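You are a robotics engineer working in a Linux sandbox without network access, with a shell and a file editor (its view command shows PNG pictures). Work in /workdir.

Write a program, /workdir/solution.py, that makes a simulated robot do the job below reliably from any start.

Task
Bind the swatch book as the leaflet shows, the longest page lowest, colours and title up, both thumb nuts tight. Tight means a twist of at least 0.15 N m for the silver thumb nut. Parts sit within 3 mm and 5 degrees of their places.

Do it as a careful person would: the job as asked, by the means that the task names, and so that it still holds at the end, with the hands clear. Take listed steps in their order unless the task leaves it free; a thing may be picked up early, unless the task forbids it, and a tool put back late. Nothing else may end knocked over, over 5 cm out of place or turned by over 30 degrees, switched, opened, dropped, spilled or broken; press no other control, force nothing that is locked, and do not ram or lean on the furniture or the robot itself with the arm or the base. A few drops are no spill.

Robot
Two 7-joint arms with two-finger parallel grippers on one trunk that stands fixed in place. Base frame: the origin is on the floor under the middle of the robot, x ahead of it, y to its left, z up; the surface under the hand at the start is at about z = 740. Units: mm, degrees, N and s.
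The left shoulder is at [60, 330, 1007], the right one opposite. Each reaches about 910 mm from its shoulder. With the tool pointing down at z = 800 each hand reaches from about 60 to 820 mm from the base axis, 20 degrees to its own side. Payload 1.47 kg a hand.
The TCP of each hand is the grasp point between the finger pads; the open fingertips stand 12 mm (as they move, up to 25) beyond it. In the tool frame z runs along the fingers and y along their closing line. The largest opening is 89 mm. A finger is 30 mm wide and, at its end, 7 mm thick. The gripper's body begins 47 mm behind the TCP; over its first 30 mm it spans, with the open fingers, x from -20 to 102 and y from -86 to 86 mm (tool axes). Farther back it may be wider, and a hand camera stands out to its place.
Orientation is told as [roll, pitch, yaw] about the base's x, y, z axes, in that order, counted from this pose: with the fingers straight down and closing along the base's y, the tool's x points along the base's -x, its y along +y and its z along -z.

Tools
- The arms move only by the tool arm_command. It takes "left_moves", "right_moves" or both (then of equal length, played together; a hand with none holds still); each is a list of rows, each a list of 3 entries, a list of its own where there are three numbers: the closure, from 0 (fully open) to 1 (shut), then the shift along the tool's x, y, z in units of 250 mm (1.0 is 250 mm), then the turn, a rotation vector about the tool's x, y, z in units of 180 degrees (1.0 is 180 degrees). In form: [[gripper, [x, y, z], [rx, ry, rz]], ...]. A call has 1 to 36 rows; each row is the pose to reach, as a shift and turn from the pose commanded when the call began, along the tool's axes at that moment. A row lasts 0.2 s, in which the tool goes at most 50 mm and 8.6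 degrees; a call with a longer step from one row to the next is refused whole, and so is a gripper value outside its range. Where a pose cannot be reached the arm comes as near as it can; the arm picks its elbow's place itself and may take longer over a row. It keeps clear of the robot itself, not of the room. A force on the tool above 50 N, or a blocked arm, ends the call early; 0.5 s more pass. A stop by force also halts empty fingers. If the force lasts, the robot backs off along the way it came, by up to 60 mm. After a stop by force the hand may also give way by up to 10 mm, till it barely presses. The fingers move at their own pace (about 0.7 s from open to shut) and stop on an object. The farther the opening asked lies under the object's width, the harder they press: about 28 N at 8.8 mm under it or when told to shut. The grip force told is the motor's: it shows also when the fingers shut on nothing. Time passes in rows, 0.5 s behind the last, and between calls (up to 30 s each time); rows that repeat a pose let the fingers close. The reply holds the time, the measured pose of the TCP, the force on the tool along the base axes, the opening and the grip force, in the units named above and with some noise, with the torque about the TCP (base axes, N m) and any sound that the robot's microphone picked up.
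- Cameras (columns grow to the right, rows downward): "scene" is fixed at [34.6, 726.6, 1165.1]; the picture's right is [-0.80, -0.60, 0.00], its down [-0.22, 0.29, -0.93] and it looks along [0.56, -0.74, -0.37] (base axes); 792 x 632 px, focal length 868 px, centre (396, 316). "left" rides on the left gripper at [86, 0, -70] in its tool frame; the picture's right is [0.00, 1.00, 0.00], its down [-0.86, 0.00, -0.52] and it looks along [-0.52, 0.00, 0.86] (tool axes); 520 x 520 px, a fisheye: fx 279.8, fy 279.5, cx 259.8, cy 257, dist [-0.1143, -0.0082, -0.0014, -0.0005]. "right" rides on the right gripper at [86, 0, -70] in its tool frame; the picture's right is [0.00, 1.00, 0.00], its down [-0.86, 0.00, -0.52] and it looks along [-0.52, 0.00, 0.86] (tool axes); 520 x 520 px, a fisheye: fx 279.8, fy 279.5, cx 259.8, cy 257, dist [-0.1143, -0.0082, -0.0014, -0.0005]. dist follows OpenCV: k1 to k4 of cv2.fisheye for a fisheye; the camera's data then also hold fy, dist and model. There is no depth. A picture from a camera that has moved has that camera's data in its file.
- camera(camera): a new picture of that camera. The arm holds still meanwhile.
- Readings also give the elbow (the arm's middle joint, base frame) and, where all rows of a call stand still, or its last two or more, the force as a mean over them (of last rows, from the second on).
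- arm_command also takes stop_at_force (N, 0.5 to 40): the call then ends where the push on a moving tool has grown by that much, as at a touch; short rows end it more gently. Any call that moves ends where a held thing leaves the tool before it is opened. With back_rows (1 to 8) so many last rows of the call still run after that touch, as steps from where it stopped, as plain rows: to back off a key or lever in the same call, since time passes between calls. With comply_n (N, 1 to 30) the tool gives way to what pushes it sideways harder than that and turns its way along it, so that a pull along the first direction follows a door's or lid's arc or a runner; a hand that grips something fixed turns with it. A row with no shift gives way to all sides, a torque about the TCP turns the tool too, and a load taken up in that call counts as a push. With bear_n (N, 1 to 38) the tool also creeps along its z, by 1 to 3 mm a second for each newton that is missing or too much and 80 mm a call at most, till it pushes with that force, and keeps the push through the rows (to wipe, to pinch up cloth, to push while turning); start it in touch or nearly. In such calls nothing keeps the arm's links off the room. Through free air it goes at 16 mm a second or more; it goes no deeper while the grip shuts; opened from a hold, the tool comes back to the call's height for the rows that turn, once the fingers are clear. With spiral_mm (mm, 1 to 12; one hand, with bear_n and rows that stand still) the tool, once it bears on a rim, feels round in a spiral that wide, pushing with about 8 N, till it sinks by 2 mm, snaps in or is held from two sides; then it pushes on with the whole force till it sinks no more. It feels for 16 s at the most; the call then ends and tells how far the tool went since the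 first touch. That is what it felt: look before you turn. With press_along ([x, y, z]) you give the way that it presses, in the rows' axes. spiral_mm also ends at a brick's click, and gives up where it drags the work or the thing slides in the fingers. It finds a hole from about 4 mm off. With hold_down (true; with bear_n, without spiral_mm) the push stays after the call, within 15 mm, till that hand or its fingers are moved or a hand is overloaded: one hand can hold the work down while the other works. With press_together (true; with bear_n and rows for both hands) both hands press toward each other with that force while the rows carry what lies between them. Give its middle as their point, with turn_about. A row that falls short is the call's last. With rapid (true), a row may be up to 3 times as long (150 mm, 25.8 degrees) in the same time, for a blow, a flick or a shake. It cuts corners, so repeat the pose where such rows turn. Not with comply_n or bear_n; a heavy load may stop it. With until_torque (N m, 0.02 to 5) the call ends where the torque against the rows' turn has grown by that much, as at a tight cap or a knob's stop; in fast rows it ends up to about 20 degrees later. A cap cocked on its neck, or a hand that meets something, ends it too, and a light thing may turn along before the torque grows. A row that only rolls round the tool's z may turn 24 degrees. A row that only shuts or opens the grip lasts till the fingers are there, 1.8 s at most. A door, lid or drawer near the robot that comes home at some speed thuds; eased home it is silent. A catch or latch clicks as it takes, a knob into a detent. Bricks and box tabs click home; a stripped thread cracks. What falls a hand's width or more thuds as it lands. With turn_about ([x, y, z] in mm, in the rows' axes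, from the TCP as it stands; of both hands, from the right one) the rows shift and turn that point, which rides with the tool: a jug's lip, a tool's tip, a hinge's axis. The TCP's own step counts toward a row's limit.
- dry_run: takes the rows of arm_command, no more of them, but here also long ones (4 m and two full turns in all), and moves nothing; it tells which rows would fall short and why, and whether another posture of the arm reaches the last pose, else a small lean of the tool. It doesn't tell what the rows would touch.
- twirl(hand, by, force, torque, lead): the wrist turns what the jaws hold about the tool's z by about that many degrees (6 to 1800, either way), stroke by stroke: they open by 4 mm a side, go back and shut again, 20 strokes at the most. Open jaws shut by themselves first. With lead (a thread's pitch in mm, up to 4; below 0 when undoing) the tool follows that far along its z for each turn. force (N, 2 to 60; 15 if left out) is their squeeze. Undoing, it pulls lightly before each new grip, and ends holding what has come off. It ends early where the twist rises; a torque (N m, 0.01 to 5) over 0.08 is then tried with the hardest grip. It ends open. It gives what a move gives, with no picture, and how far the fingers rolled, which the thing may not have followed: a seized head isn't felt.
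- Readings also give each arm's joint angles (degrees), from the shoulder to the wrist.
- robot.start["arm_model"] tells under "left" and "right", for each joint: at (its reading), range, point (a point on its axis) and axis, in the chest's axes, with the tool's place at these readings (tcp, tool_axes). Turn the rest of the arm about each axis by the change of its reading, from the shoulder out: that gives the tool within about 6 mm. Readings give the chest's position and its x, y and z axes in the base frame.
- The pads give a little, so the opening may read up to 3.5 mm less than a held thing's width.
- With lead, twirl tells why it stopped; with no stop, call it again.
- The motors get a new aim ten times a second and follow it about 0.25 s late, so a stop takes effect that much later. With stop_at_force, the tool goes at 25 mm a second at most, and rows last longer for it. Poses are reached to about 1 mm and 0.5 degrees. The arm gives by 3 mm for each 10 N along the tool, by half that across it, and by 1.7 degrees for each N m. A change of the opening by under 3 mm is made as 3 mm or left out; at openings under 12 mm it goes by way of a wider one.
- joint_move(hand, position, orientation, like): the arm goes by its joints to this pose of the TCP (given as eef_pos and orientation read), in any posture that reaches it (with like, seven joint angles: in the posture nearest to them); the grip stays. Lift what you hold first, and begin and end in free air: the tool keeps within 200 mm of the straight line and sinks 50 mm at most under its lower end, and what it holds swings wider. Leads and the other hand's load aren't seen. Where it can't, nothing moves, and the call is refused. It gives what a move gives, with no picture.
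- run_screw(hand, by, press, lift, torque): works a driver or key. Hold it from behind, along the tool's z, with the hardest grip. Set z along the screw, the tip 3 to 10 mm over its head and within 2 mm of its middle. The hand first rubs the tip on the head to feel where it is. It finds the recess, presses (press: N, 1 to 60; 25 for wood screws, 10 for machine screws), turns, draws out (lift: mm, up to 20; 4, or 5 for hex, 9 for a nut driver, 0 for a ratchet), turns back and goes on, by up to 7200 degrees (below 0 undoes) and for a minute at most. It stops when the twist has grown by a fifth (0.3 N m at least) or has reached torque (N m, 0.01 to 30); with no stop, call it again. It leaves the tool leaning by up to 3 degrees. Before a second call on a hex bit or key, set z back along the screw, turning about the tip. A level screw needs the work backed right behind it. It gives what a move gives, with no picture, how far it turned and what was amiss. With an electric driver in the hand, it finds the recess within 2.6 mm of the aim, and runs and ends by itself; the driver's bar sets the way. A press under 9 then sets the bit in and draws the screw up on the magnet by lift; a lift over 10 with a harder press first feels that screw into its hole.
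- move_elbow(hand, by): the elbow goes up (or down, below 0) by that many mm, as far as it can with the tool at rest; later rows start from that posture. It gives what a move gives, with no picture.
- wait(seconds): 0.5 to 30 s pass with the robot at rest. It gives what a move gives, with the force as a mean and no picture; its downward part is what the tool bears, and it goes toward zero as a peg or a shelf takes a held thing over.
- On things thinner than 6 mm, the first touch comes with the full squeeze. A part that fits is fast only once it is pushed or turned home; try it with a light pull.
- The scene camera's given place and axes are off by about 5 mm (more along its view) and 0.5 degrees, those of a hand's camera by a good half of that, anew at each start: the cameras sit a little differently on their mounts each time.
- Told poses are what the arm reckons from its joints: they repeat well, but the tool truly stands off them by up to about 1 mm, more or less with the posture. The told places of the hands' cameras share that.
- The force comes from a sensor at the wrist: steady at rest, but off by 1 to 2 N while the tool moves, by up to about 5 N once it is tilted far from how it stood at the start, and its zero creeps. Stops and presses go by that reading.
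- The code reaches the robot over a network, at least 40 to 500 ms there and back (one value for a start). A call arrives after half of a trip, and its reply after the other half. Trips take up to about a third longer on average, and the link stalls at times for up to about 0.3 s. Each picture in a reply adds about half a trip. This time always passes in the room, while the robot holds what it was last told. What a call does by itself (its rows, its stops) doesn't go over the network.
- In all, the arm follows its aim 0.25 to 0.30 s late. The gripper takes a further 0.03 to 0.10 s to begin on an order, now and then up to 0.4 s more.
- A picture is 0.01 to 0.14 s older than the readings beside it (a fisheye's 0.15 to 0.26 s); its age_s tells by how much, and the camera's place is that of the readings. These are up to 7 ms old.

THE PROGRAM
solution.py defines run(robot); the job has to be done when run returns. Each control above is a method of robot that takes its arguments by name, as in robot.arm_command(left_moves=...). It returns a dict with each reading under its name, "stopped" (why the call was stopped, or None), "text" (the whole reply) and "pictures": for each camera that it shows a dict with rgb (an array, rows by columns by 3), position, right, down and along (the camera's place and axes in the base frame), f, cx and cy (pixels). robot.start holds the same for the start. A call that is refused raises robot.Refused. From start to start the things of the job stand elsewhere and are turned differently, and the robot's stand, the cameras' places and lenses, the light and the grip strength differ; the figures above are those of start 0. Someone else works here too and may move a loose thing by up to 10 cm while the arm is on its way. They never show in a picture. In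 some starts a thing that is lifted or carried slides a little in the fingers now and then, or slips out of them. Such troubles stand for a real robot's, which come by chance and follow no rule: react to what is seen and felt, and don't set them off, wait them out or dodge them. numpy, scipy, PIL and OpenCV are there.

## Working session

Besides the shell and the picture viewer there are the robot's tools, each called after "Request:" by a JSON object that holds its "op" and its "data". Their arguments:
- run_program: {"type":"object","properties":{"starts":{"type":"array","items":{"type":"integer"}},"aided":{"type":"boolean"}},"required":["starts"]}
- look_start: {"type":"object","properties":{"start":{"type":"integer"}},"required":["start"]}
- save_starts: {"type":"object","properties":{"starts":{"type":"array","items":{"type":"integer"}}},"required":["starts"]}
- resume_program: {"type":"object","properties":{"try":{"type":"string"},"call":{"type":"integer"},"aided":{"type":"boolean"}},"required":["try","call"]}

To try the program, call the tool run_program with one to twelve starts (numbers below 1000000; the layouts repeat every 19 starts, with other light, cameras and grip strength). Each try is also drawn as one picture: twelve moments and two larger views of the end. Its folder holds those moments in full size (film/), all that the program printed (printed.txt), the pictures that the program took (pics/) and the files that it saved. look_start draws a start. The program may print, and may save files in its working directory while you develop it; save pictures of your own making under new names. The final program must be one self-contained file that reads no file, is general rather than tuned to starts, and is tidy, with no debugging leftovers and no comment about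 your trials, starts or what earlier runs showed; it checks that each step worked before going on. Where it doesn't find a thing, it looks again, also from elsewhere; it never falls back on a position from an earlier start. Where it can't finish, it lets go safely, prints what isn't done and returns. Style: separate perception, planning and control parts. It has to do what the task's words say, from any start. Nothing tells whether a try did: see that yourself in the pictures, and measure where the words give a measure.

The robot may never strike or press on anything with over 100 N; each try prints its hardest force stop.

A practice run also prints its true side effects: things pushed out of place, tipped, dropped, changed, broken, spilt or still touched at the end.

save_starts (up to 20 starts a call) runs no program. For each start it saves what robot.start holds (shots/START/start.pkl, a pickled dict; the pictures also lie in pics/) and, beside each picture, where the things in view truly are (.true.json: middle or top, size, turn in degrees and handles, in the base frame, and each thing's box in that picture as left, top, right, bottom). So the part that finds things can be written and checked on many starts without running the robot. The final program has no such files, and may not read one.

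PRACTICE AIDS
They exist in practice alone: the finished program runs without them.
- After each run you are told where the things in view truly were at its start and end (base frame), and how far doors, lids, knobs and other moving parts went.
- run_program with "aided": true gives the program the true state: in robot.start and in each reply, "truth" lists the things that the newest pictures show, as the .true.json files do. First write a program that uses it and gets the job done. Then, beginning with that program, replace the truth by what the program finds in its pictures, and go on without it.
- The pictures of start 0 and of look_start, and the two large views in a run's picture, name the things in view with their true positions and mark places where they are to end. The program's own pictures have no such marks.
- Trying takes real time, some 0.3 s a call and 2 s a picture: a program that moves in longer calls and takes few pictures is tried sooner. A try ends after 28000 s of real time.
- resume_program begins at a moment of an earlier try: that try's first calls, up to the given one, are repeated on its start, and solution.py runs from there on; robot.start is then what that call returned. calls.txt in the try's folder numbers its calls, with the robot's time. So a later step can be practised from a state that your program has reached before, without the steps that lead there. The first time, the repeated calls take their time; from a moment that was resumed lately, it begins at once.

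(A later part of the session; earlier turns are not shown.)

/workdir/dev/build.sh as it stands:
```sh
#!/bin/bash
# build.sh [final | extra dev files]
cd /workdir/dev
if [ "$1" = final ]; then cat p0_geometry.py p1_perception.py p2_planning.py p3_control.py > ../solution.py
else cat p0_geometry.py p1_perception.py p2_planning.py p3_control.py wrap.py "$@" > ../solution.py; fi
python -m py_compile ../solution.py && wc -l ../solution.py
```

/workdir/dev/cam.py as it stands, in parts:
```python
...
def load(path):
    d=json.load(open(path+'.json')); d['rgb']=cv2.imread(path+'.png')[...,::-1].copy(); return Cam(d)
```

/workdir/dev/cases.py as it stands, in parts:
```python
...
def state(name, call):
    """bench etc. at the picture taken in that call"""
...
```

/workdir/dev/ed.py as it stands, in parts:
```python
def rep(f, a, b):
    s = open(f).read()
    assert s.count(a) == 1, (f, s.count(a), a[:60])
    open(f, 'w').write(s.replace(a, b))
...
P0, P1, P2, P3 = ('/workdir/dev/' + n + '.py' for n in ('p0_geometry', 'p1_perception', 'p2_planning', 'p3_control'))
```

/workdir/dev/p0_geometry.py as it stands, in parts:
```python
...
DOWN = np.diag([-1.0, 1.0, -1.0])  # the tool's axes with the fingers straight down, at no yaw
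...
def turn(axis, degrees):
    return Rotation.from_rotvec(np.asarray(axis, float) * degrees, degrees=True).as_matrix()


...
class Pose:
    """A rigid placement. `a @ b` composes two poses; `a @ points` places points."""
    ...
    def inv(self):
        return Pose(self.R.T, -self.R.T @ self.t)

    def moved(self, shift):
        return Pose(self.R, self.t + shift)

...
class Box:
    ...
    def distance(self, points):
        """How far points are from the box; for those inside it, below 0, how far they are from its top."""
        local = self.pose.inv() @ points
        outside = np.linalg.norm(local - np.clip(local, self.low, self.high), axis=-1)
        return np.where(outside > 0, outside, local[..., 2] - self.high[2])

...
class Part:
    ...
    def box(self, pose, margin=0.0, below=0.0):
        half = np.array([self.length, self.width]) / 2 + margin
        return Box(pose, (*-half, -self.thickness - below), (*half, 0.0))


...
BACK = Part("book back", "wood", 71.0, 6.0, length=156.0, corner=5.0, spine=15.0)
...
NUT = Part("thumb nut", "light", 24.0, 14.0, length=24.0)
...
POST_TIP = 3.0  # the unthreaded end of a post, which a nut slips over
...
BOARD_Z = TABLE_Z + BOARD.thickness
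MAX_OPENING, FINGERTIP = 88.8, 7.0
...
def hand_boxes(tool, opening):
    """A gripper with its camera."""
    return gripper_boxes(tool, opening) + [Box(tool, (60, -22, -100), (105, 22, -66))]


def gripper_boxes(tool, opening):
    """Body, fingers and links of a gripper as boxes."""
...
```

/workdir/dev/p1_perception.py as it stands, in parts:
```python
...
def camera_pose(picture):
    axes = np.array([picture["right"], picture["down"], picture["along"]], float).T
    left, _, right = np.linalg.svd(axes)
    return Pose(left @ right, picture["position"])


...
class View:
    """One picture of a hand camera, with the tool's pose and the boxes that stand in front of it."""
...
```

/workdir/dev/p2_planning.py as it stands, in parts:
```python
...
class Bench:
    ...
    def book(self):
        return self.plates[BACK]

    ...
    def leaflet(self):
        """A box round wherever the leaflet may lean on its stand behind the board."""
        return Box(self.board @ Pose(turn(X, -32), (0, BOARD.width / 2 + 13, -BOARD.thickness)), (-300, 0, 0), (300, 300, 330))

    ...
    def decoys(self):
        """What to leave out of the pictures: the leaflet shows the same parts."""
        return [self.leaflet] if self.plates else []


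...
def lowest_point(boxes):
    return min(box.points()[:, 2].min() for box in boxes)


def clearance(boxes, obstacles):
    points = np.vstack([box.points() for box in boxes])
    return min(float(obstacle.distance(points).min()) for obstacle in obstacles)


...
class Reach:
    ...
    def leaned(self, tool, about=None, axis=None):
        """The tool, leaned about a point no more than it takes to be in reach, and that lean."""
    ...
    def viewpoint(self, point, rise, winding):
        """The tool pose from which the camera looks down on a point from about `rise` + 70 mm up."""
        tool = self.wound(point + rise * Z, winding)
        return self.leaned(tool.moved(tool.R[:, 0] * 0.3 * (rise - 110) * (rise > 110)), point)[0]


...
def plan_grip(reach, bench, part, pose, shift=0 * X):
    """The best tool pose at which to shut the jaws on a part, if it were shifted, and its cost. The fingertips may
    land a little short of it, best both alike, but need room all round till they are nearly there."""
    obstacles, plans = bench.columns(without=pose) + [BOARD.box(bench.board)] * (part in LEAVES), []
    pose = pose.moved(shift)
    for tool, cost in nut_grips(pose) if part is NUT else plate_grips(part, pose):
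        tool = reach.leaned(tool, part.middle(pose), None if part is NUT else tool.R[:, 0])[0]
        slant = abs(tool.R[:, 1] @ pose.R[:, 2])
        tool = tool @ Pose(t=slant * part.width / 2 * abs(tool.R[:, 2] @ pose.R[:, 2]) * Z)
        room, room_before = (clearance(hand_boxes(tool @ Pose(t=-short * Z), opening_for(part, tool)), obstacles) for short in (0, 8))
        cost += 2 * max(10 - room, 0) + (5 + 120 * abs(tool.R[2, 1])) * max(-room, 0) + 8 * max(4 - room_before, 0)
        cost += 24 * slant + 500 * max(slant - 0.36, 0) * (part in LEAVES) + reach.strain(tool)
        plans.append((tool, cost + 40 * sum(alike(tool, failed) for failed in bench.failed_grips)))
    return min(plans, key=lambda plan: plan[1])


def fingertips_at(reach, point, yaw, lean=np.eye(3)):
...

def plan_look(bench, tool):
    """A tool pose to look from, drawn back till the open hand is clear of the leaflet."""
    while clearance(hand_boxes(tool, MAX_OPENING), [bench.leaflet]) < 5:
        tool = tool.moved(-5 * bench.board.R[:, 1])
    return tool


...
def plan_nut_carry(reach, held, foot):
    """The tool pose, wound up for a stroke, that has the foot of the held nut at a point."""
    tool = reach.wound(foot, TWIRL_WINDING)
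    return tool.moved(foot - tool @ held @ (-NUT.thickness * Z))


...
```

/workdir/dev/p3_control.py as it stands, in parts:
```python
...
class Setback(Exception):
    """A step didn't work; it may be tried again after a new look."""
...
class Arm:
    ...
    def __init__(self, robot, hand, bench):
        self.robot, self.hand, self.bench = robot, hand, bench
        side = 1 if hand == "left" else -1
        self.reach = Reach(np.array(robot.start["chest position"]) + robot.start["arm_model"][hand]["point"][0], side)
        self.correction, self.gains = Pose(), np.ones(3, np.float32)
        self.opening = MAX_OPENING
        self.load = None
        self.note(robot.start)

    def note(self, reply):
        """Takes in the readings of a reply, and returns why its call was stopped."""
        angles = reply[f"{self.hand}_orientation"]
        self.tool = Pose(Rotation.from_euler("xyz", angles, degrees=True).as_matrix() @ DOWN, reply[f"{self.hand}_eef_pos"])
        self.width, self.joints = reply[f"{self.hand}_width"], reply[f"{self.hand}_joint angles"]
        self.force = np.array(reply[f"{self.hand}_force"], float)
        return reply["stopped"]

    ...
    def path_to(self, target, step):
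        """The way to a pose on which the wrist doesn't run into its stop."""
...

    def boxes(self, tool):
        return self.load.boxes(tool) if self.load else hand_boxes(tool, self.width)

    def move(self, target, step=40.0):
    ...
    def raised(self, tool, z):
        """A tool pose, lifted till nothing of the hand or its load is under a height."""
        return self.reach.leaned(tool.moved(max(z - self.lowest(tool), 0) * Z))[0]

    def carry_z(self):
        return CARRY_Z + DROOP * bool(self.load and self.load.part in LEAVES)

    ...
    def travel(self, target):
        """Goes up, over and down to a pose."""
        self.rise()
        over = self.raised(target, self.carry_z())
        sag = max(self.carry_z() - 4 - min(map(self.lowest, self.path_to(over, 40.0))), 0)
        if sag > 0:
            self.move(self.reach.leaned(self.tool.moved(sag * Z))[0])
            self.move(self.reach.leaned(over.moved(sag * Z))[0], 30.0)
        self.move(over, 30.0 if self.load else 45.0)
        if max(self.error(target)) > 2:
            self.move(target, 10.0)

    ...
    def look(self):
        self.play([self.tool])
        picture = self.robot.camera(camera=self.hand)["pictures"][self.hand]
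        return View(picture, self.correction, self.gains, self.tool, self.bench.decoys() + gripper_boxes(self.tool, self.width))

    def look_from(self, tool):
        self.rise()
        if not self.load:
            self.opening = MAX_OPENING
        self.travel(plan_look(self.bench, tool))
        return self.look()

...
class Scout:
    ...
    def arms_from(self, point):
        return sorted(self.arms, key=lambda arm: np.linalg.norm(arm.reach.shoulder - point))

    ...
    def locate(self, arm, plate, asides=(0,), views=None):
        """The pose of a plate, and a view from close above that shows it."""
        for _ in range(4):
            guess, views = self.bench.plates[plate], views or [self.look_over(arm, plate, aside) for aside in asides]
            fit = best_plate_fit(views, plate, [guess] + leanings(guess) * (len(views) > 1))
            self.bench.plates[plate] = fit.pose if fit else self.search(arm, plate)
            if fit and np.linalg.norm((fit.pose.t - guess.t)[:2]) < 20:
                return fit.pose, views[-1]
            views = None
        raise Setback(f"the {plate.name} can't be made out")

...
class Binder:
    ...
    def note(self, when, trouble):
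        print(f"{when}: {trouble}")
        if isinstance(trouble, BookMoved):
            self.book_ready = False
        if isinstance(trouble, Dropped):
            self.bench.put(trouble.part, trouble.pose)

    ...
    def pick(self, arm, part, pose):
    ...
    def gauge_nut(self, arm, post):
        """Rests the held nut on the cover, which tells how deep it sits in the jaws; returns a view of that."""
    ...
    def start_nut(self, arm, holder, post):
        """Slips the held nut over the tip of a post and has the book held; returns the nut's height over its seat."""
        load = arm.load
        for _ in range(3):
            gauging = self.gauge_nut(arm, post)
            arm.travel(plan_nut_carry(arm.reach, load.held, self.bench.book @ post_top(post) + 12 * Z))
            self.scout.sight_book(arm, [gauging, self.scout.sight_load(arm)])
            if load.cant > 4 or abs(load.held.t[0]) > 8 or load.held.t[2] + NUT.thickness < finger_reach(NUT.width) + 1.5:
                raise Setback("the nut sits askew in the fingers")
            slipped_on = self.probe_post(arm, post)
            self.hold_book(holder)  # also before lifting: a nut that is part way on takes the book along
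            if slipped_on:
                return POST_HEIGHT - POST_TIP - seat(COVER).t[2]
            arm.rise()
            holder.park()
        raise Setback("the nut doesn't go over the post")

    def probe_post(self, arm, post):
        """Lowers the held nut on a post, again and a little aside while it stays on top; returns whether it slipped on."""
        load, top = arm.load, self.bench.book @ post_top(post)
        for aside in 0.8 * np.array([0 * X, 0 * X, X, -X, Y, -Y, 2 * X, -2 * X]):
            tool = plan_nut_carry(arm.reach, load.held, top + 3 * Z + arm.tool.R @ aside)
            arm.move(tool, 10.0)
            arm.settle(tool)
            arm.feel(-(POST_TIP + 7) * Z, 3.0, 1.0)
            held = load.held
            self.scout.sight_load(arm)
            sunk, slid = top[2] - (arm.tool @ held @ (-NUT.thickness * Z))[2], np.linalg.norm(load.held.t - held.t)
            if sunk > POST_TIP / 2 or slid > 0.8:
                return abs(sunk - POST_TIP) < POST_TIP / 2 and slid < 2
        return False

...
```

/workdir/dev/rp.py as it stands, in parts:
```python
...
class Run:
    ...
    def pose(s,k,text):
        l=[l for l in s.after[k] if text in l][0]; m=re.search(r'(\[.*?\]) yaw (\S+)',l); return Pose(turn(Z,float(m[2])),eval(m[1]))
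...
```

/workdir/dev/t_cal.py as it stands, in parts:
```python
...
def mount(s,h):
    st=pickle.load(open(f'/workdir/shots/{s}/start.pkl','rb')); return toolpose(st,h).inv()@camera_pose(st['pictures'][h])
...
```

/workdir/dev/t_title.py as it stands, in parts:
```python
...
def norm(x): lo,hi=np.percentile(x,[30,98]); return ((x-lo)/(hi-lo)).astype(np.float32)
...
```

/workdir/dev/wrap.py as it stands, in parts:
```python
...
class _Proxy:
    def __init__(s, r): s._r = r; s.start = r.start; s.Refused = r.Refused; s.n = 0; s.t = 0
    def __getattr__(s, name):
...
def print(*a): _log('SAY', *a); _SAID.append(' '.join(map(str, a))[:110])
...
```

View /tmp/m.png

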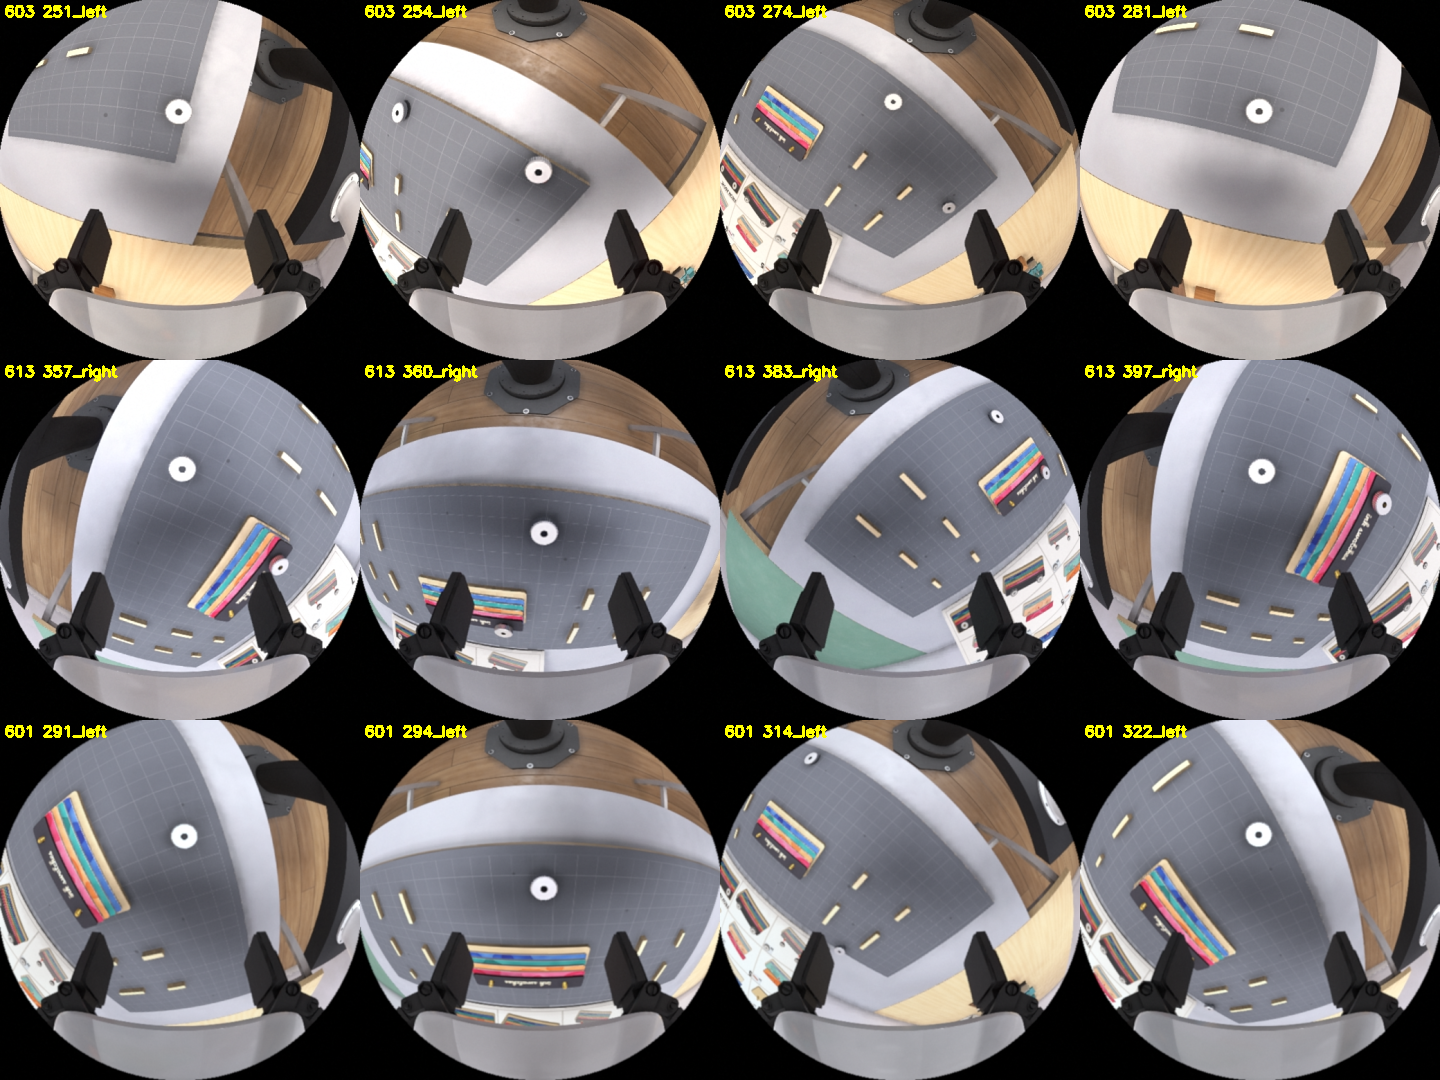

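```bash
cd /workdir/dev && cat ed.py && cat > a.py <<'E'
from ed import *
rep(P2,'''    return min(plans, key=lambda plan: plan[1])

def plan_look''','''    return min(plans, key=lambda plan: plan[1])

def plan_look''') if False else None
rep(P2,'''def plan_look(bench, tool):
    """A tool pose to look from, drawn back till the open hand is clear of the leaflet."""
    while clearance(hand_boxes(tool, MAX_OPENING), [bench.leaflet]) < 5:
        tool = tool.moved(-5 * bench.board.R[:, 1])
    return tool
''','''def plan_retreat(bench, boxes):
    """The shift that draws boxes back till they are clear of the leaflet."""
    points, shift = np.vstack([box.points() for box in boxes]), np.zeros(3)
    while bench.leaflet.distance(points + shift).min() < 5:
        shift -= 5 * bench.board.R[:, 1]
    return shift
''')
rep(P3,'''        """Goes up, over and down to a pose."""
        self.rise()
        over = self.raised(target, self.carry_z())
        sag = max(self.carry_z() - 4 - min(map(self.lowest, self.path_to(over, 40.0))), 0)
        if sag > 0:
            self.move(self.reach.leaned(self.tool.moved(sag * Z))[0])
            self.move(self.reach.leaned(over.moved(sag * Z))[0], 30.0)
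''','''        """Goes up, over and down to a pose; higher or farther from the leaflet where turning takes the room."""
        self.rise()
        over = self.raised(target, self.carry_z())
        swept = [box for tool in self.path_to(over, 40.0) for box in self.boxes(tool)]
        detour = max(self.carry_z() - 4 - lowest_point(swept), 0) * Z + plan_retreat(self.bench, swept)
        if detour.any():
            self.move(self.reach.leaned(self.tool.moved(detour))[0])
            self.move(self.reach.leaned(over.moved(detour))[0], 30.0)
''')
rep(P3,'''self.travel(plan_look(self.bench, tool))''','''self.travel(tool.moved(plan_retreat(self.bench, hand_boxes(tool, MAX_OPENING))))''')
rep(P3,'''            self.rise()
            self.move(home)
''','''            self.travel(home)
''')
rep(P3,'''        self.note(robot.start)
''','''        self.note(robot.start)
        self.mount = self.tool.inv() @ camera_pose(robot.start["pictures"][hand])
''')
rep(P3,'''        return View(picture, self.correction, self.gains, self.tool, self.bench.decoys() + gripper_boxes(self.tool, self.width))
''','''        tool = camera_pose(picture) @ self.mount.inv()
        return View(picture, self.correction, self.gains, tool, self.bench.decoys() + gripper_boxes(tool, self.width))
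''')
rep(P2,'''    def boxes(self, tool):
        """The part and the hand''','''    def slide_from(self, held):
        return np.linalg.norm(self.held.t - held.t)

    def boxes(self, tool):
        """The part and the hand''')
rep(P3,'''        for _ in range(3):
            gauging = self.gauge_nut(arm, post)
''','''        for _ in range(4):
            gauging, gauged = self.gauge_nut(arm, post), load.held
''')
rep(P3,'''                raise Setback("the nut sits askew in the fingers")
''','''                raise Setback("the nut sits askew in the fingers")
            if load.slide_from(gauged) > 0.7:  # a view doesn't tell whether it went along the fingers or across them
                continue
''')
rep(P3,'''np.linalg.norm(load.held.t - held.t)
            if sunk > POST_TIP / 2 or slid > 0.8:
                return abs(sunk - POST_TIP) < POST_TIP / 2 and slid < 2
''','''load.slide_from(held)
            if sunk > POST_TIP / 2 or slid > 0.7:
                return abs(sunk - POST_TIP) < POST_TIP / 2 and slid < 1.2
''')
rep('wrap.py','''s.start = r.start; s.Refused''','''s.start = r.start if len(r.start.get('pictures') or ()) > 2 else dict(r.start, pictures={h: r.camera(camera=h)['pictures'][h] for h in ('left', 'right')}); s.Refused''')
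E
python3 a.py; grep -n "plan_look" *.py
cat > fake.py <<'E'
from rp import *
import copy
st=pickle.load(open('/workdir/shots/0/start.pkl','rb'))
class Fake:
    class Refused(Exception): pass
    def __init__(s):
        s.start=st; s.state={k:v for k,v in st.items() if k!='pictures'}; s.n=0; s.worst=1e9
    def arm_command(s,**k):
        s.n+=1
        for arm in s.arms:
            h=arm.hand
            if h+'_moves' in k:
                g,t,r=k[h+'_moves'][-1]; tool=arm.tool@Pose(Rotation.from_rotvec(np.array(r)*np.pi).as_matrix(),np.array(t)*250)
                s.state[h+'_eef_pos']=tool.t; s.state[h+'_orientation']=Rotation.from_matrix(tool.R@DOWN.T).as_euler('xyz',degrees=True)
                s.state[h+'_width']=max((1-g)*88.8,23); s.state[h+'_joint angles']=[0]*6+[arm.reach.winding(tool)-180]
        return s.state
if __name__=='__main__':
  for board in ((448,-21,-94),(613,-79,-100),(683,86,-77),(552,128,-79)):
    out=Counter(); bad=[]
    for x,y in product(range(-320,321,40),(100,120,135,148)):
        f=Fake(); b=Binder(f); f.arms=b.arms; bench=b.bench; bench.board=Pose(turn(Z,board[2]),(*board[:2],BOARD_Z)); bench.plates[BACK]=bench.board.moved(6*Z)
        nut=bench.board@Pose(t=(x,y,14)); arm=b.scout.arms_from(nut.t)[0]; arm.look=lambda:None
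        try:
            stage='look'
            for rise, winding, back in ((100, 110, 50), (80, 40, 0), (80, 230, 0)):
                tool = arm.reach.viewpoint(nut.t, rise, winding)
                arm.look_from(arm.reach.leaned(tool.moved(-back * tool.R[:, 0]), nut.t)[0])
            stage='pick'; b.pick(arm,NUT,nut); stage='away'; arm.travel(plan_nut_carry(arm.reach,arm.load.held,bench.book.t+40*Z)); out['ok']+=1
        except Setback as e: out[stage+' '+str(e)]+=1; bad.append((x,y))
    print(board,dict(out),bad)
E
python3 fake.py; grep -n "BOARD = " p0_geometry.py
```

```text
def rep(f, a, b):
    s = open(f).read()
    assert s.count(a) == 1, (f, s.count(a), a[:60])
    open(f, 'w').write(s.replace(a, b))
def between(f, a, z, b):
    s = open(f).read()
    assert s.count(a) == 1, (f, s.count(a), a[:60])
    i = s.index(a); j = s.index(z, i + 1)
    open(f, 'w').write(s[:i] + b + s[j:])
P0, P1, P2, P3 = ('/workdir/dev/' + n + '.py' for n in ('p0_geometry', 'p1_perception', 'p2_planning', 'p3_control'))
a.py:4:def plan_look''','''    return min(plans, key=lambda plan: plan[1])
a.py:6:def plan_look''') if False else None
a.py:7:rep(P2,'''def plan_look(bench, tool):
a.py:35:rep(P3,'''self.travel(plan_look(self.bench, tool))''','''self.travel(tool.moved(plan_retreat(self.bench, hand_boxes(tool, MAX_OPENING))))''')
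(448, -21, -94) {'ok': 68} []
(613, -79, -100) {'ok': 68} []
(683, 86, -77) {'ok': 68} []
(552, 128, -79) {'ok': 68} []
143:BOARD = Part("project board", "board", 300.0, 8.0, length=720.0, corner=1.0)
```

```bash
cd /workdir/dev && ./build.sh
```

```text
1983 ../solution.py
```

Request:
{"op": "run_program", "data": {"starts": [615,605,606,607,611,614,617,618,627,634,620,629]}}

```text
start 615: the program ran to its end; ended at 1058 s after 422 calls; force stops 0; side effects: none; picture: runs/043_start615/film.png
truly, at the start (base frame, mm): blue swatch page middle [534.0, 173.0, 760.0], turned -92.0 degrees; teal swatch page middle [348.0, -214.0, 760.0], turned -97.0 degrees; orange swatch page middle [438.0, -221.0, 760.0], turned -93.0 degrees; pink swatch page middle [444.0, 180.0, 760.0], turned -96.0 degrees; black book cover middle [518.0, -227.0, 761.0], turned -95.0 degrees; silver thumb nut middle [310.0, 245.0, 750.0], turned 119.0 degrees; silver thumb nut middle [308.0, -29.0, 755.0], turned -154.0 degrees; swatch book back middle [455.0, -21.0, 763.0], turned -94.0 degrees; grey project board middle [448.0, -21.0, 749.0], turned -94.0 degrees; swatch book leaflet middle [732.0, -78.0, 873.0], turned -96.0 degrees
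truly, at the end (base frame, mm): blue swatch page middle [462.0, -25.0, 755.0], turned -96.0 degrees; teal swatch page middle [466.0, -24.0, 758.0], turned -96.0 degrees; orange swatch page middle [470.0, -25.0, 761.0], turned -96.0 degrees; pink swatch page middle [474.0, -25.0, 764.0], turned -96.0 degrees; black book cover middle [478.0, -26.0, 768.0], turned -96.0 degrees; silver thumb nut middle [483.0, 24.0, 777.0], turned -56.0 degrees; silver thumb nut middle [472.0, -75.0, 777.0], turned -13.0 degrees; black hand wheel middle [583.0, 737.0, 782.0], turned -105.0 degrees; beech feed block middle [469.0, 761.0, 765.0], turned -91.0 degrees; parts rest middle [590.0, 827.0, 751.0], turned -94.0 degrees; black bearing clamp middle [455.0, 842.0, 748.0], turned -91.0 degrees; white bed plate middle [613.0, 850.0, 765.0], turned -4.0 degrees; silver bearing block middle [459.0, 892.0, 759.0], turned -94.0 degrees
The swatch book is bound. [422 calls, 1057.7 s, real 3151]

start 605: the program ran to its end; ended at 1070 s after 453 calls; force stops 0; side effects: none; picture: runs/043_start605/film.png
truly, at the start (base frame, mm): blue swatch page middle [637.0, 293.0, 760.0], turned -76.0 degrees; teal swatch page middle [570.0, -131.0, 760.0], turned -81.0 degrees; orange swatch page middle [658.0, -112.0, 760.0], turned -77.0 degrees; pink swatch page middle [549.0, 273.0, 760.0], turned -80.0 degrees; black book cover middle [736.0, -95.0, 761.0], turned -79.0 degrees; silver thumb nut middle [687.0, 172.0, 755.0], turned 173.0 degrees; silver thumb nut middle [565.0, -16.0, 755.0], turned 160.0 degrees; swatch book back middle [617.0, 84.0, 763.0], turned -78.0 degrees; grey project board middle [611.0, 82.0, 749.0], turned -78.0 degrees
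truly, at the end (base frame, mm): blue swatch page middle [624.0, 85.0, 755.0], turned -78.0 degrees; teal swatch page middle [629.0, 86.0, 758.0], turned -78.0 degrees; orange swatch page middle [633.0, 86.0, 761.0], turned -78.0 degrees; pink swatch page middle [637.0, 87.0, 764.0], turned -78.0 degrees; black book cover middle [640.0, 88.0, 768.0], turned -78.0 degrees; silver thumb nut middle [651.0, 39.0, 777.0], turned 35.0 degrees; silver thumb nut middle [630.0, 137.0, 777.0], turned 114.0 degrees
left thumb nut: the nut sits askew in the fingers | The swatch book is bound. [453 calls, 1069.5 s, real 3060]

start 606: the program ran to its end; ended at 1129 s after 470 calls; force stops 0; side effects: none; picture: runs/043_start606/film.png
truly, at the start (base frame, mm): blue swatch page middle [639.0, 270.0, 760.0], turned -84.0 degrees; teal swatch page middle [512.0, -140.0, 760.0], turned -89.0 degrees; orange swatch page middle [602.0, -133.0, 760.0], turned -85.0 degrees; pink swatch page middle [549.0, 264.0, 760.0], turned -88.0 degrees; black book cover middle [682.0, -128.0, 761.0], turned -87.0 degrees; silver thumb nut middle [479.0, 63.0, 755.0], turned 22.0 degrees; silver thumb nut middle [672.0, -8.0, 755.0], turned -115.0 degrees; swatch book back middle [590.0, 66.0, 763.0], turned -86.0 degrees; grey project board middle [583.0, 66.0, 749.0], turned -86.0 degrees
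truly, at the end (base frame, mm): blue swatch page middle [595.0, 68.0, 755.0], turned -87.0 degrees; teal swatch page middle [599.0, 68.0, 758.0], turned -87.0 degrees; orange swatch page middle [603.0, 68.0, 761.0], turned -87.0 degrees; pink swatch page middle [607.0, 69.0, 764.0], turned -87.0 degrees; black book cover middle [611.0, 69.0, 768.0], turned -87.0 degrees; silver thumb nut middle [608.0, 118.0, 777.0], turned -40.0 degrees; silver thumb nut middle [613.0, 18.0, 777.0], turned 16.0 degrees
left thumb nut: the thumb nut slipped out of the fingers | left thumb nut: the thumb nut slipped out of the fingers | The swatch book is bound. [470 calls, 1128.6 s, real 3324]

start 607: the program ran to its end; ended at 999 s after 374 calls; force stops 0; side effects: none; picture: runs/043_start607/film.png
truly, at the start (base frame, mm): blue swatch page middle [656.0, 170.0, 760.0], turned -88.0 degrees; teal swatch page middle [501.0, -230.0, 760.0], turned -93.0 degrees; orange swatch page middle [591.0, -230.0, 760.0], turned -89.0 degrees; pink swatch page middle [566.0, 170.0, 760.0], turned -92.0 degrees; black book cover middle [671.0, -230.0, 761.0], turned -91.0 degrees; silver thumb nut middle [511.0, 177.0, 755.0], turned -93.0 degrees; silver thumb nut middle [463.0, -99.0, 755.0], turned 30.0 degrees; swatch book back middle [592.0, -30.0, 763.0], turned -90.0 degrees; grey project board middle [586.0, -30.0, 749.0], turned -90.0 degrees
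truly, at the end (base frame, mm): blue swatch page middle [597.0, -31.0, 755.0], turned -93.0 degrees; teal swatch page middle [601.0, -31.0, 758.0], turned -93.0 degrees; orange swatch page middle [605.0, -31.0, 761.0], turned -93.0 degrees; pink swatch page middle [609.0, -31.0, 764.0], turned -92.0 degrees; black book cover middle [613.0, -32.0, 768.0], turned -92.0 degrees; silver thumb nut middle [615.0, 18.0, 777.0], turned 103.0 degrees; silver thumb nut middle [611.0, -82.0, 777.0], turned 177.0 degrees
The swatch book is bound. [374 calls, 999.2 s, real 3011]

start 611: the program ran to its end; ended at 1105 s after 472 calls; force stops 0; side effects: none; picture: runs/043_start611/film.png
truly, at the start (base frame, mm): blue swatch page middle [550.0, 139.0, 760.0], turned -95.0 degrees; teal swatch page middle [350.0, -241.0, 760.0], turned -100.0 degrees; orange swatch page middle [440.0, -251.0, 760.0], turned -96.0 degrees; pink swatch page middle [461.0, 149.0, 760.0], turned -99.0 degrees; black book cover middle [519.0, -260.0, 761.0], turned -98.0 degrees; silver thumb nut middle [432.0, 283.0, 755.0], turned -161.0 degrees; silver thumb nut middle [556.0, -90.0, 755.0], turned -152.0 degrees; swatch book back middle [464.0, -52.0, 763.0], turned -97.0 degrees; grey project board middle [458.0, -52.0, 749.0], turned -97.0 degrees
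truly, at the end (base frame, mm): blue swatch page middle [470.0, -51.0, 755.0], turned -98.0 degrees; teal swatch page middle [474.0, -52.0, 758.0], turned -98.0 degrees; orange swatch page middle [478.0, -52.0, 761.0], turned -97.0 degrees; pink swatch page middle [482.0, -53.0, 764.0], turned -97.0 degrees; black book cover middle [485.0, -54.0, 768.0], turned -98.0 degrees; silver thumb nut middle [493.0, -5.0, 777.0], turned 100.0 degrees; silver thumb nut middle [479.0, -104.0, 777.0], turned -56.0 degrees
left thumb nut: the thumb nut slipped out of the fingers | left thumb nut: the thumb nut slipped out of the fingers | right thumb nut: the thumb nut slipped out of the fingers | The swatch book is bound. [472 calls, 1105.4 s, real 3167]

start 614: the program ran to its end; ended at 930 s after 383 calls; force stops 0; side effects: none; picture: runs/043_start614/film.png
truly, at the start (base frame, mm): blue swatch page middle [731.0, 126.0, 760.0], turned -96.0 degrees; teal swatch page middle [524.0, -250.0, 760.0], turned -101.0 degrees; orange swatch page middle [613.0, -262.0, 760.0], turned -97.0 degrees; pink swatch page middle [641.0, 138.0, 760.0], turned -100.0 degrees; black book cover middle [692.0, -273.0, 761.0], turned -99.0 degrees; silver thumb nut middle [712.0, -42.0, 755.0], turned 77.0 degrees; silver thumb nut middle [553.0, 1.0, 755.0], turned -122.0 degrees; swatch book back middle [641.0, -64.0, 763.0], turned -98.0 degrees; grey project board middle [635.0, -63.0, 749.0], turned -98.0 degrees
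truly, at the end (base frame, mm): blue swatch page middle [647.0, -66.0, 755.0], turned -100.0 degrees; teal swatch page middle [651.0, -66.0, 758.0], turned -100.0 degrees; orange swatch page middle [655.0, -67.0, 761.0], turned -100.0 degrees; pink swatch page middle [660.0, -68.0, 764.0], turned -99.0 degrees; black book cover middle [664.0, -69.0, 768.0], turned -99.0 degrees; silver thumb nut middle [655.0, -118.0, 777.0], turned 161.0 degrees; silver thumb nut middle [672.0, -19.0, 777.0], turned 95.0 degrees; beech feed block middle [699.0, 716.0, 765.0], turned -95.0 degrees; black hand wheel middle [811.0, 686.0, 782.0], turned -108.0 degrees; black bearing clamp middle [690.0, 798.0, 748.0], turned -94.0 degrees
The swatch book is bound. [383 calls, 930.1 s, real 2929]

start 617: the program ran to its end; ended at 1069 s after 386 calls; force stops 0; side effects: none; picture: runs/043_start617/film.png
truly, at the start (base frame, mm): blue swatch page middle [551.0, 315.0, 760.0], turned -75.0 degrees; teal swatch page middle [488.0, -109.0, 760.0], turned -80.0 degrees; orange swatch page middle [576.0, -89.0, 760.0], turned -76.0 degrees; pink swatch page middle [464.0, 295.0, 760.0], turned -79.0 degrees; black book cover middle [654.0, -72.0, 761.0], turned -78.0 degrees; silver thumb nut middle [391.0, 358.0, 755.0], turned -32.0 degrees; silver thumb nut middle [631.0, 62.0, 755.0], turned -25.0 degrees; swatch book back middle [533.0, 106.0, 763.0], turned -77.0 degrees; grey project board middle [527.0, 105.0, 749.0], turned -77.0 degrees; swatch book leaflet middle [803.0, 179.0, 873.0], turned -77.0 degrees
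truly, at the end (base frame, mm): blue swatch page middle [539.0, 109.0, 755.0], turned -79.0 degrees; teal swatch page middle [543.0, 110.0, 758.0], turned -78.0 degrees; orange swatch page middle [548.0, 111.0, 761.0], turned -78.0 degrees; pink swatch page middle [551.0, 111.0, 764.0], turned -78.0 degrees; black book cover middle [555.0, 112.0, 768.0], turned -78.0 degrees; silver thumb nut middle [546.0, 161.0, 777.0], turned 148.0 degrees; silver thumb nut middle [566.0, 63.0, 777.0], turned 133.0 degrees; black hand wheel middle [432.0, 868.0, 782.0], turned -88.0 degrees; beech feed block middle [317.0, 858.0, 765.0], turned -74.0 degrees; swatch book back middle [536.0, 108.0, 763.0], turned -79.0 degrees; grey project board middle [527.0, 105.0, 749.0], turned -77.0 degrees
The swatch book is bound. [386 calls, 1068.9 s, real 3032]

start 618: the program ran to its end; ended at 1027 s after 419 calls; force stops 0; side effects: none; picture: runs/043_start618/film.png
truly, at the start (base frame, mm): blue swatch page middle [505.0, 235.0, 760.0], turned -82.0 degrees; teal swatch page middle [394.0, -179.0, 760.0], turned -87.0 degrees; orange swatch page middle [484.0, -170.0, 760.0], turned -83.0 degrees; pink swatch page middle [416.0, 225.0, 760.0], turned -86.0 degrees; black book cover middle [563.0, -161.0, 761.0], turned -85.0 degrees; silver thumb nut middle [366.0, 32.0, 755.0], turned 139.0 degrees; silver thumb nut middle [402.0, -65.0, 755.0], turned -39.0 degrees; swatch book back middle [464.0, 29.0, 763.0], turned -84.0 degrees; grey project board middle [457.0, 29.0, 749.0], turned -84.0 degrees; swatch book leaflet middle [721.0, 89.0, 873.0], turned -85.0 degrees
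truly, at the end (base frame, mm): blue swatch page middle [471.0, 30.0, 755.0], turned -86.0 degrees; teal swatch page middle [475.0, 31.0, 758.0], turned -86.0 degrees; orange swatch page middle [479.0, 30.0, 761.0], turned -86.0 degrees; pink swatch page middle [482.0, 30.0, 764.0], turned -86.0 degrees; black book cover middle [486.0, 31.0, 768.0], turned -85.0 degrees; silver thumb nut middle [483.0, 80.0, 777.0], turned 10.0 degrees; silver thumb nut middle [490.0, -19.0, 777.0], turned 103.0 degrees
right thumb nut: the fingers didn't shut on the thumb nut | The swatch book is bound. [419 calls, 1027.1 s, real 3007]

start 627: the program ran to its end; ended at 1268 s after 460 calls; force stops 0; side effects: none; picture: runs/043_start627/film.png
truly, at the start (base frame, mm): blue swatch page middle [612.0, 275.0, 760.0], turned -80.0 degrees; teal swatch page middle [512.0, -142.0, 760.0], turned -85.0 degrees; orange swatch page middle [601.0, -130.0, 760.0], turned -81.0 degrees; pink swatch page middle [523.0, 263.0, 760.0], turned -84.0 degrees; black book cover middle [680.0, -119.0, 761.0], turned -83.0 degrees; silver thumb nut middle [671.0, 306.0, 755.0], turned -129.0 degrees; silver thumb nut middle [395.0, 175.0, 748.0], turned 153.0 degrees; swatch book back middle [576.0, 68.0, 763.0], turned -82.0 degrees; grey project board middle [569.0, 67.0, 749.0], turned -82.0 degrees
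truly, at the end (base frame, mm): blue swatch page middle [582.0, 71.0, 755.0], turned -83.0 degrees; teal swatch page middle [587.0, 72.0, 758.0], turned -84.0 degrees; orange swatch page middle [591.0, 72.0, 761.0], turned -83.0 degrees; pink swatch page middle [594.0, 72.0, 764.0], turned -83.0 degrees; black book cover middle [598.0, 73.0, 768.0], turned -84.0 degrees; silver thumb nut middle [604.0, 22.0, 777.0], turned 140.0 degrees; silver thumb nut middle [593.0, 122.0, 777.0], turned 167.0 degrees; black hand wheel middle [541.0, 837.0, 782.0], turned -93.0 degrees; beech feed block middle [425.0, 836.0, 765.0], turned -79.0 degrees
The swatch book is bound. [460 calls, 1267.7 s, real 3619]

start 634: the program ran to its end; ended at 1131 s after 433 calls; force stops 0; side effects: none; picture: runs/043_start634/film.png
truly, at the start (base frame, mm): blue swatch page middle [534.0, 173.0, 760.0], turned -92.0 degrees; teal swatch page middle [348.0, -214.0, 760.0], turned -97.0 degrees; orange swatch page middle [438.0, -221.0, 760.0], turned -93.0 degrees; pink swatch page middle [444.0, 180.0, 760.0], turned -96.0 degrees; black book cover middle [518.0, -227.0, 761.0], turned -95.0 degrees; silver thumb nut middle [310.0, 245.0, 750.0], turned 119.0 degrees; silver thumb nut middle [308.0, -29.0, 755.0], turned -154.0 degrees; swatch book back middle [455.0, -21.0, 763.0], turned -94.0 degrees; grey project board middle [448.0, -21.0, 749.0], turned -94.0 degrees; swatch book leaflet middle [732.0, -78.0, 873.0], turned -96.0 degrees
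truly, at the end (base frame, mm): blue swatch page middle [462.0, -23.0, 755.0], turned -97.0 degrees; teal swatch page middle [465.0, -23.0, 758.0], turned -97.0 degrees; orange swatch page middle [469.0, -24.0, 761.0], turned -97.0 degrees; pink swatch page middle [473.0, -25.0, 764.0], turned -97.0 degrees; black book cover middle [477.0, -24.0, 768.0], turned -97.0 degrees; silver thumb nut middle [484.0, 25.0, 777.0], turned -53.0 degrees; silver thumb nut middle [471.0, -75.0, 777.0], turned -14.0 degrees; black hand wheel middle [583.0, 737.0, 782.0], turned -105.0 degrees; beech feed block middle [469.0, 761.0, 765.0], turned -91.0 degrees; parts rest middle [590.0, 827.0, 751.0], turned -94.0 degrees; black bearing clamp middle [455.0, 842.0, 748.0], turned -91.0 degrees; white bed plate middle [613.0, 850.0, 765.0], turned -4.0 degrees; silver bearing block middle [459.0, 892.0, 759.0], turned -94.0 degrees
The swatch book is bound. [433 calls, 1130.7 s, real 3256]

start 620: the program ran to its end; ended at 1108 s after 477 calls; force stops 0; side effects: none; picture: runs/043_start620/film.png
truly, at the start (base frame, mm): blue swatch page middle [582.0, 337.0, 760.0], turned -77.0 degrees; teal swatch page middle [507.0, -85.0, 760.0], turned -82.0 degrees; orange swatch page middle [595.0, -68.0, 760.0], turned -78.0 degrees; pink swatch page middle [494.0, 320.0, 760.0], turned -81.0 degrees; black book cover middle [673.0, -52.0, 761.0], turned -80.0 degrees; silver thumb nut middle [395.0, 110.0, 751.0], turned 129.0 degrees; silver thumb nut middle [644.0, 367.0, 755.0], turned 20.0 degrees; swatch book back middle [558.0, 129.0, 763.0], turned -79.0 degrees; grey project board middle [552.0, 128.0, 749.0], turned -79.0 degrees
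truly, at the end (base frame, mm): blue swatch page middle [563.0, 130.0, 755.0], turned -80.0 degrees; teal swatch page middle [568.0, 130.0, 758.0], turned -80.0 degrees; orange swatch page middle [571.0, 131.0, 761.0], turned -80.0 degrees; pink swatch page middle [575.0, 132.0, 764.0], turned -80.0 degrees; black book cover middle [579.0, 133.0, 768.0], turned -80.0 degrees; silver thumb nut middle [571.0, 182.0, 777.0], turned 150.0 degrees; silver thumb nut middle [588.0, 83.0, 777.0], turned -136.0 degrees; swatch book back middle [559.0, 129.0, 763.0], turned -80.0 degrees; black hand wheel middle [478.0, 894.0, 782.0], turned -89.0 degrees; grey project board middle [552.0, 128.0, 749.0], turned -79.0 degrees; cream t-shirt middle [771.0, -786.0, 770.0], its own corners (two of the hem, then the upper outer ends) [[722.0, -813.0, 741.0], [722.0, -749.0, 741.0], [735.0, -696.0, 741.0], [818.0, -795.0, 741.0]], the middle of its top edge [750.0, -738.0, 773.0], 22% lying open; beech feed block middle [362.0, 886.0, 765.0], turned -76.0 degrees
right thumb nut: the fingers didn't shut on the thumb nut | The swatch book is bound. [477 calls, 1108.0 s, real 3092]

start 629: the program ran to its end; ended at 1129 s after 452 calls; force stops 0; side effects: none; picture: runs/043_start629/film.png
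truly, at the start (base frame, mm): blue swatch page middle [707.0, 297.0, 760.0], turned -75.0 degrees; teal swatch page middle [644.0, -127.0, 760.0], turned -80.0 degrees; orange swatch page middle [732.0, -107.0, 760.0], turned -76.0 degrees; pink swatch page middle [619.0, 277.0, 760.0], turned -79.0 degrees; black book cover middle [810.0, -90.0, 761.0], turned -78.0 degrees; silver thumb nut middle [494.0, 328.0, 755.0], turned 67.0 degrees; silver thumb nut middle [556.0, 19.0, 755.0], turned -175.0 degrees; swatch book back middle [689.0, 88.0, 763.0], turned -77.0 degrees; grey project board middle [683.0, 87.0, 749.0], turned -77.0 degrees
truly, at the end (base frame, mm): blue swatch page middle [693.0, 89.0, 755.0], turned -78.0 degrees; teal swatch page middle [697.0, 91.0, 758.0], turned -77.0 degrees; orange swatch page middle [701.0, 91.0, 761.0], turned -77.0 degrees; pink swatch page middle [704.0, 92.0, 764.0], turned -77.0 degrees; black book cover middle [708.0, 94.0, 768.0], turned -78.0 degrees; silver thumb nut middle [698.0, 142.0, 777.0], turned -95.0 degrees; silver thumb nut middle [719.0, 44.0, 777.0], turned -23.0 degrees; beech feed block middle [472.0, 840.0, 765.0], turned -74.0 degrees; black hand wheel middle [588.0, 850.0, 782.0], turned -88.0 degrees
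The swatch book is bound. [452 calls, 1128.7 s, real 3163]
```

```bash
cd /workdir/runs && grep -c "thumb nut slipped" 0{13,14,16,17,23}*/log.txt 024*/printed.txt 040*/printed.txt 043*/log.txt | grep -v ":0"; for r in 043_start606 043_start611; do echo == $r; grep -B6 "SAY.*slipped" $r/log.txt | cut -c1-200 | sed 's/ J \[.*\]//; s/rpy //' ; done; grep -h "fit_held_nut\|SAY" 043_start615/log.txt 043_start605/log.txt | sed 's/.*tilt/tilt/; s/ n .*held/ held/'
```

```text
016_start116/log.txt:1
016_start118/log.txt:1
017_start124/log.txt:4
017_start126/log.txt:3
017_start128/log.txt:2
017_start130/log.txt:4
017_start131/log.txt:4
017_start132/log.txt:4
017_start133/log.txt:4
017_start134/log.txt:2
017_start137/log.txt:2
023_start556/log.txt:1
024_start159/printed.txt:1
024_start170/printed.txt:1
040_start608/printed.txt:2
043_start606/log.txt:2
043_start611/log.txt:3
== 043_start606
#215 t311.0/551 l 2 move<travel<take<pick<fetch_nut<fasten pos [478.7, 62.9, 799.0] [0.1, 0.0, 74.9] w 39.5 F [0.1, 0.0, -0.3]   
#216 t311.8/552 l 1 settle<take<pick<fetch_nut<fasten pos [479.9, 62.7, 799.0] [0.1, 0.1, 74.9] w 39.5 F [0.2, 0.1, -0.4]   
#217 t315.7/556 l 16 feel<take<pick<fetch_nut<fasten pos [479.7, 62.4, 775.8] [0.1, 0.1, 74.9] w 39.5 F [0.1, 0.1, -0.3] {'stop_at_force': 3.5}  
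#218 t316.5/557 l 1 take<pick<fetch_nut<fasten pos [479.5, 62.4, 776.9] [0.1, 0.1, 74.9] w 39.5 F [0.0, 0.0, -0.4]   
#219 t317.8/560 l 1 set_jaws<take<pick<fetch_nut<fasten pos [479.5, 62.5, 776.9] [0.1, 0.1, 74.9] w 23.7 F [0.1, -0.1, -0.3]   
#220 t319.4/563 l 4 move<rise<pick<fetch_nut<fasten pos [478.7, 63.2, 819.8] [-0.1, 0.1, 74.9] w 13.5 F [0.2, -0.1, -0.8]  STOP stopped in row 4 (left hand): the h
SAY To tighten the left thumb nut: the thumb nut slipped out of the fingers
--
#237 t346.9/601 l 2 move<travel<take<pick<fetch_nut<fasten pos [479.9, 62.8, 799.4] [-0.3, 0.3, 75.2] w 40.0 F [0.2, 0.1, -0.5]   
#238 t350.7/605 l 16 feel<take<pick<fetch_nut<fasten pos [480.0, 62.5, 776.0] [-0.3, 0.3, 75.2] w 40.0 F [0.2, 0.1, -0.6] {'stop_at_force': 3.5}  
#239 t351.6/606 l 1 take<pick<fetch_nut<fasten pos [479.9, 62.6, 777.2] [-0.3, 0.3, 75.2] w 40.0 F [0.0, 0.2, -0.4]   
#240 t352.6/609 l 1 set_jaws<take<pick<fetch_nut<fasten pos [479.9, 62.6, 777.3] [-0.3, 0.3, 75.2] w 23.1 F [0.0, 0.3, -0.5]   
#241 t354.1/612 l 4 move<rise<pick<fetch_nut<fasten pos [479.6, 62.8, 820.7] [-0.3, 0.3, 75.2] w 23.1 F [0.4, 0.2, -0.7]   
#242 t355.3/615 l 20 move<travel<arrive<gauge_nut<start_nut<fasten pos [492.0, 64.2, 820.5] [-0.1, 0.3, 96.1] w 14.0 F [0.0, -0.3, -0.8]  STOP stopped in row 3 (lef
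SAY To tighten the left thumb nut: the thumb nut slipped out of the fingers
== 043_start611
#217 t295.3/540 l 2 move<travel<take<pick<fetch_nut<fasten pos [431.9, 282.6, 798.7] [-0.2, -0.1, 105.1] w 40.3 F [0.3, 0.1, -0.5]   
#218 t299.1/545 l 16 feel<take<pick<fetch_nut<fasten pos [431.5, 282.2, 775.4] [0.0, 0.4, 105.2] w 40.3 F [0.4, 0.1, -0.1] {'stop_at_force': 3.5}  
#219 t300.0/546 l 1 take<pick<fetch_nut<fasten pos [431.3, 282.5, 776.1] [0.0, 0.3, 105.1] w 40.3 F [0.1, 0.0, -0.3]   
#220 t301.0/549 l 1 set_jaws<take<pick<fetch_nut<fasten pos [431.2, 282.5, 776.1] [0.0, 0.3, 105.1] w 24.0 F [0.1, 0.1, -0.4]   
#221 t302.5/551 l 4 move<rise<pick<fetch_nut<fasten pos [431.5, 282.7, 819.9] [0.0, 0.3, 105.1] w 24.0 F [0.4, -0.1, -0.7]   
#222 t303.7/553 l 20 move<travel<arrive<gauge_nut<start_nut<fasten pos [439.2, 233.6, 819.6] [0.0, 0.1, 131.0] w 14.4 F [0.4, 0.4, 0.2]  STOP stopped in row 4 (left
SAY To tighten the left thumb nut: the thumb nut slipped out of the fingers
--
#243 t336.3/598 l 1 settle<take<pick<fetch_nut<fasten pos [435.3, 262.7, 799.3] [-0.1, 0.0, 104.8] w 40.0 F [0.2, -0.4, -0.3]   
#244 t340.1/601 l 16 feel<take<pick<fetch_nut<fasten pos [435.3, 262.4, 776.4] [-0.1, 0.0, 104.8] w 40.0 F [0.3, -0.2, -0.2] {'stop_at_force': 3.5}  
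#245 t341.0/603 l 1 take<pick<fetch_nut<fasten pos [435.3, 262.4, 777.6] [-0.1, 0.0, 104.8] w 40.0 F [0.6, -0.3, -0.2]   
#246 t342.0/605 l 1 set_jaws<take<pick<fetch_nut<fasten pos [435.3, 262.3, 777.6] [-0.1, 0.0, 104.8] w 24.0 F [0.6, -0.2, -0.2]   
#247 t343.5/608 l 4 move<rise<pick<fetch_nut<fasten pos [435.2, 262.7, 820.8] [-0.1, 0.0, 104.8] w 24.0 F [0.5, 0.0, -0.4]   
#248 t346.1/613 l 20 move<travel<arrive<gauge_nut<start_nut<fasten pos [457.3, 131.6, 821.1] [0.1, 0.2, 178.9] w 14.1 F [0.3, 0.3, -0.3]  STOP stopped in row 11 (left
SAY To tighten the left thumb nut: the thumb nut slipped out of the fingers
--
#355 t674.2/1594 r 1 settle<take<pick<fetch_nut<fasten pos [555.6, -89.4, 798.5] [-0.2, 0.3, -90.1] w 40.3 F [0.1, -0.4, 0.2]   
#356 t678.1/1598 r 16 feel<take<pick<fetch_nut<fasten pos [555.7, -89.5, 774.9] [-0.2, 0.3, -90.1] w 40.3 F [0.4, -0.4, 0.2] {'stop_at_force': 3.5}  
#357 t678.9/1599 r 1 take<pick<fetch_nut<fasten pos [556.1, -89.6, 776.9] [-0.1, 0.3, -90.1] w 40.3 F [0.2, -0.4, 0.6]   
#358 t680.4/1601 r 1 set_jaws<take<pick<fetch_nut<fasten pos [556.1, -89.6, 776.9] [-0.1, 0.3, -90.1] w 24.0 F [0.2, -0.3, 0.3]   
#359 t681.8/1604 r 4 move<rise<pick<fetch_nut<fasten pos [555.9, -89.6, 819.6] [-0.1, 0.3, -90.1] w 24.0 F [-0.1, -0.2, 0.0]   
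#360 t683.5/1608 r 20 move<travel<arrive<gauge_nut<start_nut<fasten pos [540.6, -85.0, 819.4] [-0.1, 0.0, -129.3] w 14.4 F [0.1, 0.0, 0.0]  STOP stopped in row 6 (r
SAY To tighten the right thumb nut: the thumb nut slipped out of the fingers
tilt 0.1 out 0.67 marks 1.00 held [0.1, 0.1, 14.8] 0.0s
tilt 0.3 out 0.77 marks 1.00 held [0.1, 0.1, 14.8] 0.0s
tilt 0.2 out 0.77 marks 1.00 held [0.1, 0.1, 14.8] 0.0s
tilt 0.1 out 0.87 marks 1.00 held [0.7, 0.1, 15.0] 0.0s
tilt 0.2 out 0.80 marks 1.00 held [0.7, 0.1, 15.0] 0.0s
tilt 0.0 out 0.82 marks 1.00 held [0.7, 0.1, 15.0] 0.0s
SAY The swatch book is bound.
tilt 0.2 out 0.82 marks 1.00 held [2.3, 0.4, 11.3] 0.0s
tilt 0.1 out 0.77 marks 1.00 held [2.4, 0.3, 11.3] 0.0s
SAY To tighten the left thumb nut: the nut sits askew in the fingers
tilt 0.4 out 0.73 marks 1.00 held [1.2, 0.3, 14.8] 0.0s
tilt 0.1 out 0.76 marks 1.00 held [1.2, 0.3, 14.8] 0.0s
tilt 0.3 out 0.76 marks 1.00 held [1.3, 0.4, 14.8] 0.0s
tilt 0.3 out 0.92 marks 1.00 held [-0.0, 0.3, 15.7] 0.0s
tilt 0.4 out 0.82 marks 1.00 held [-0.1, 0.3, 15.7] 0.0s
tilt 0.1 out 0.92 marks 1.00 held [0.0, 0.3, 15.7] 0.0s
SAY The swatch book is bound.
```

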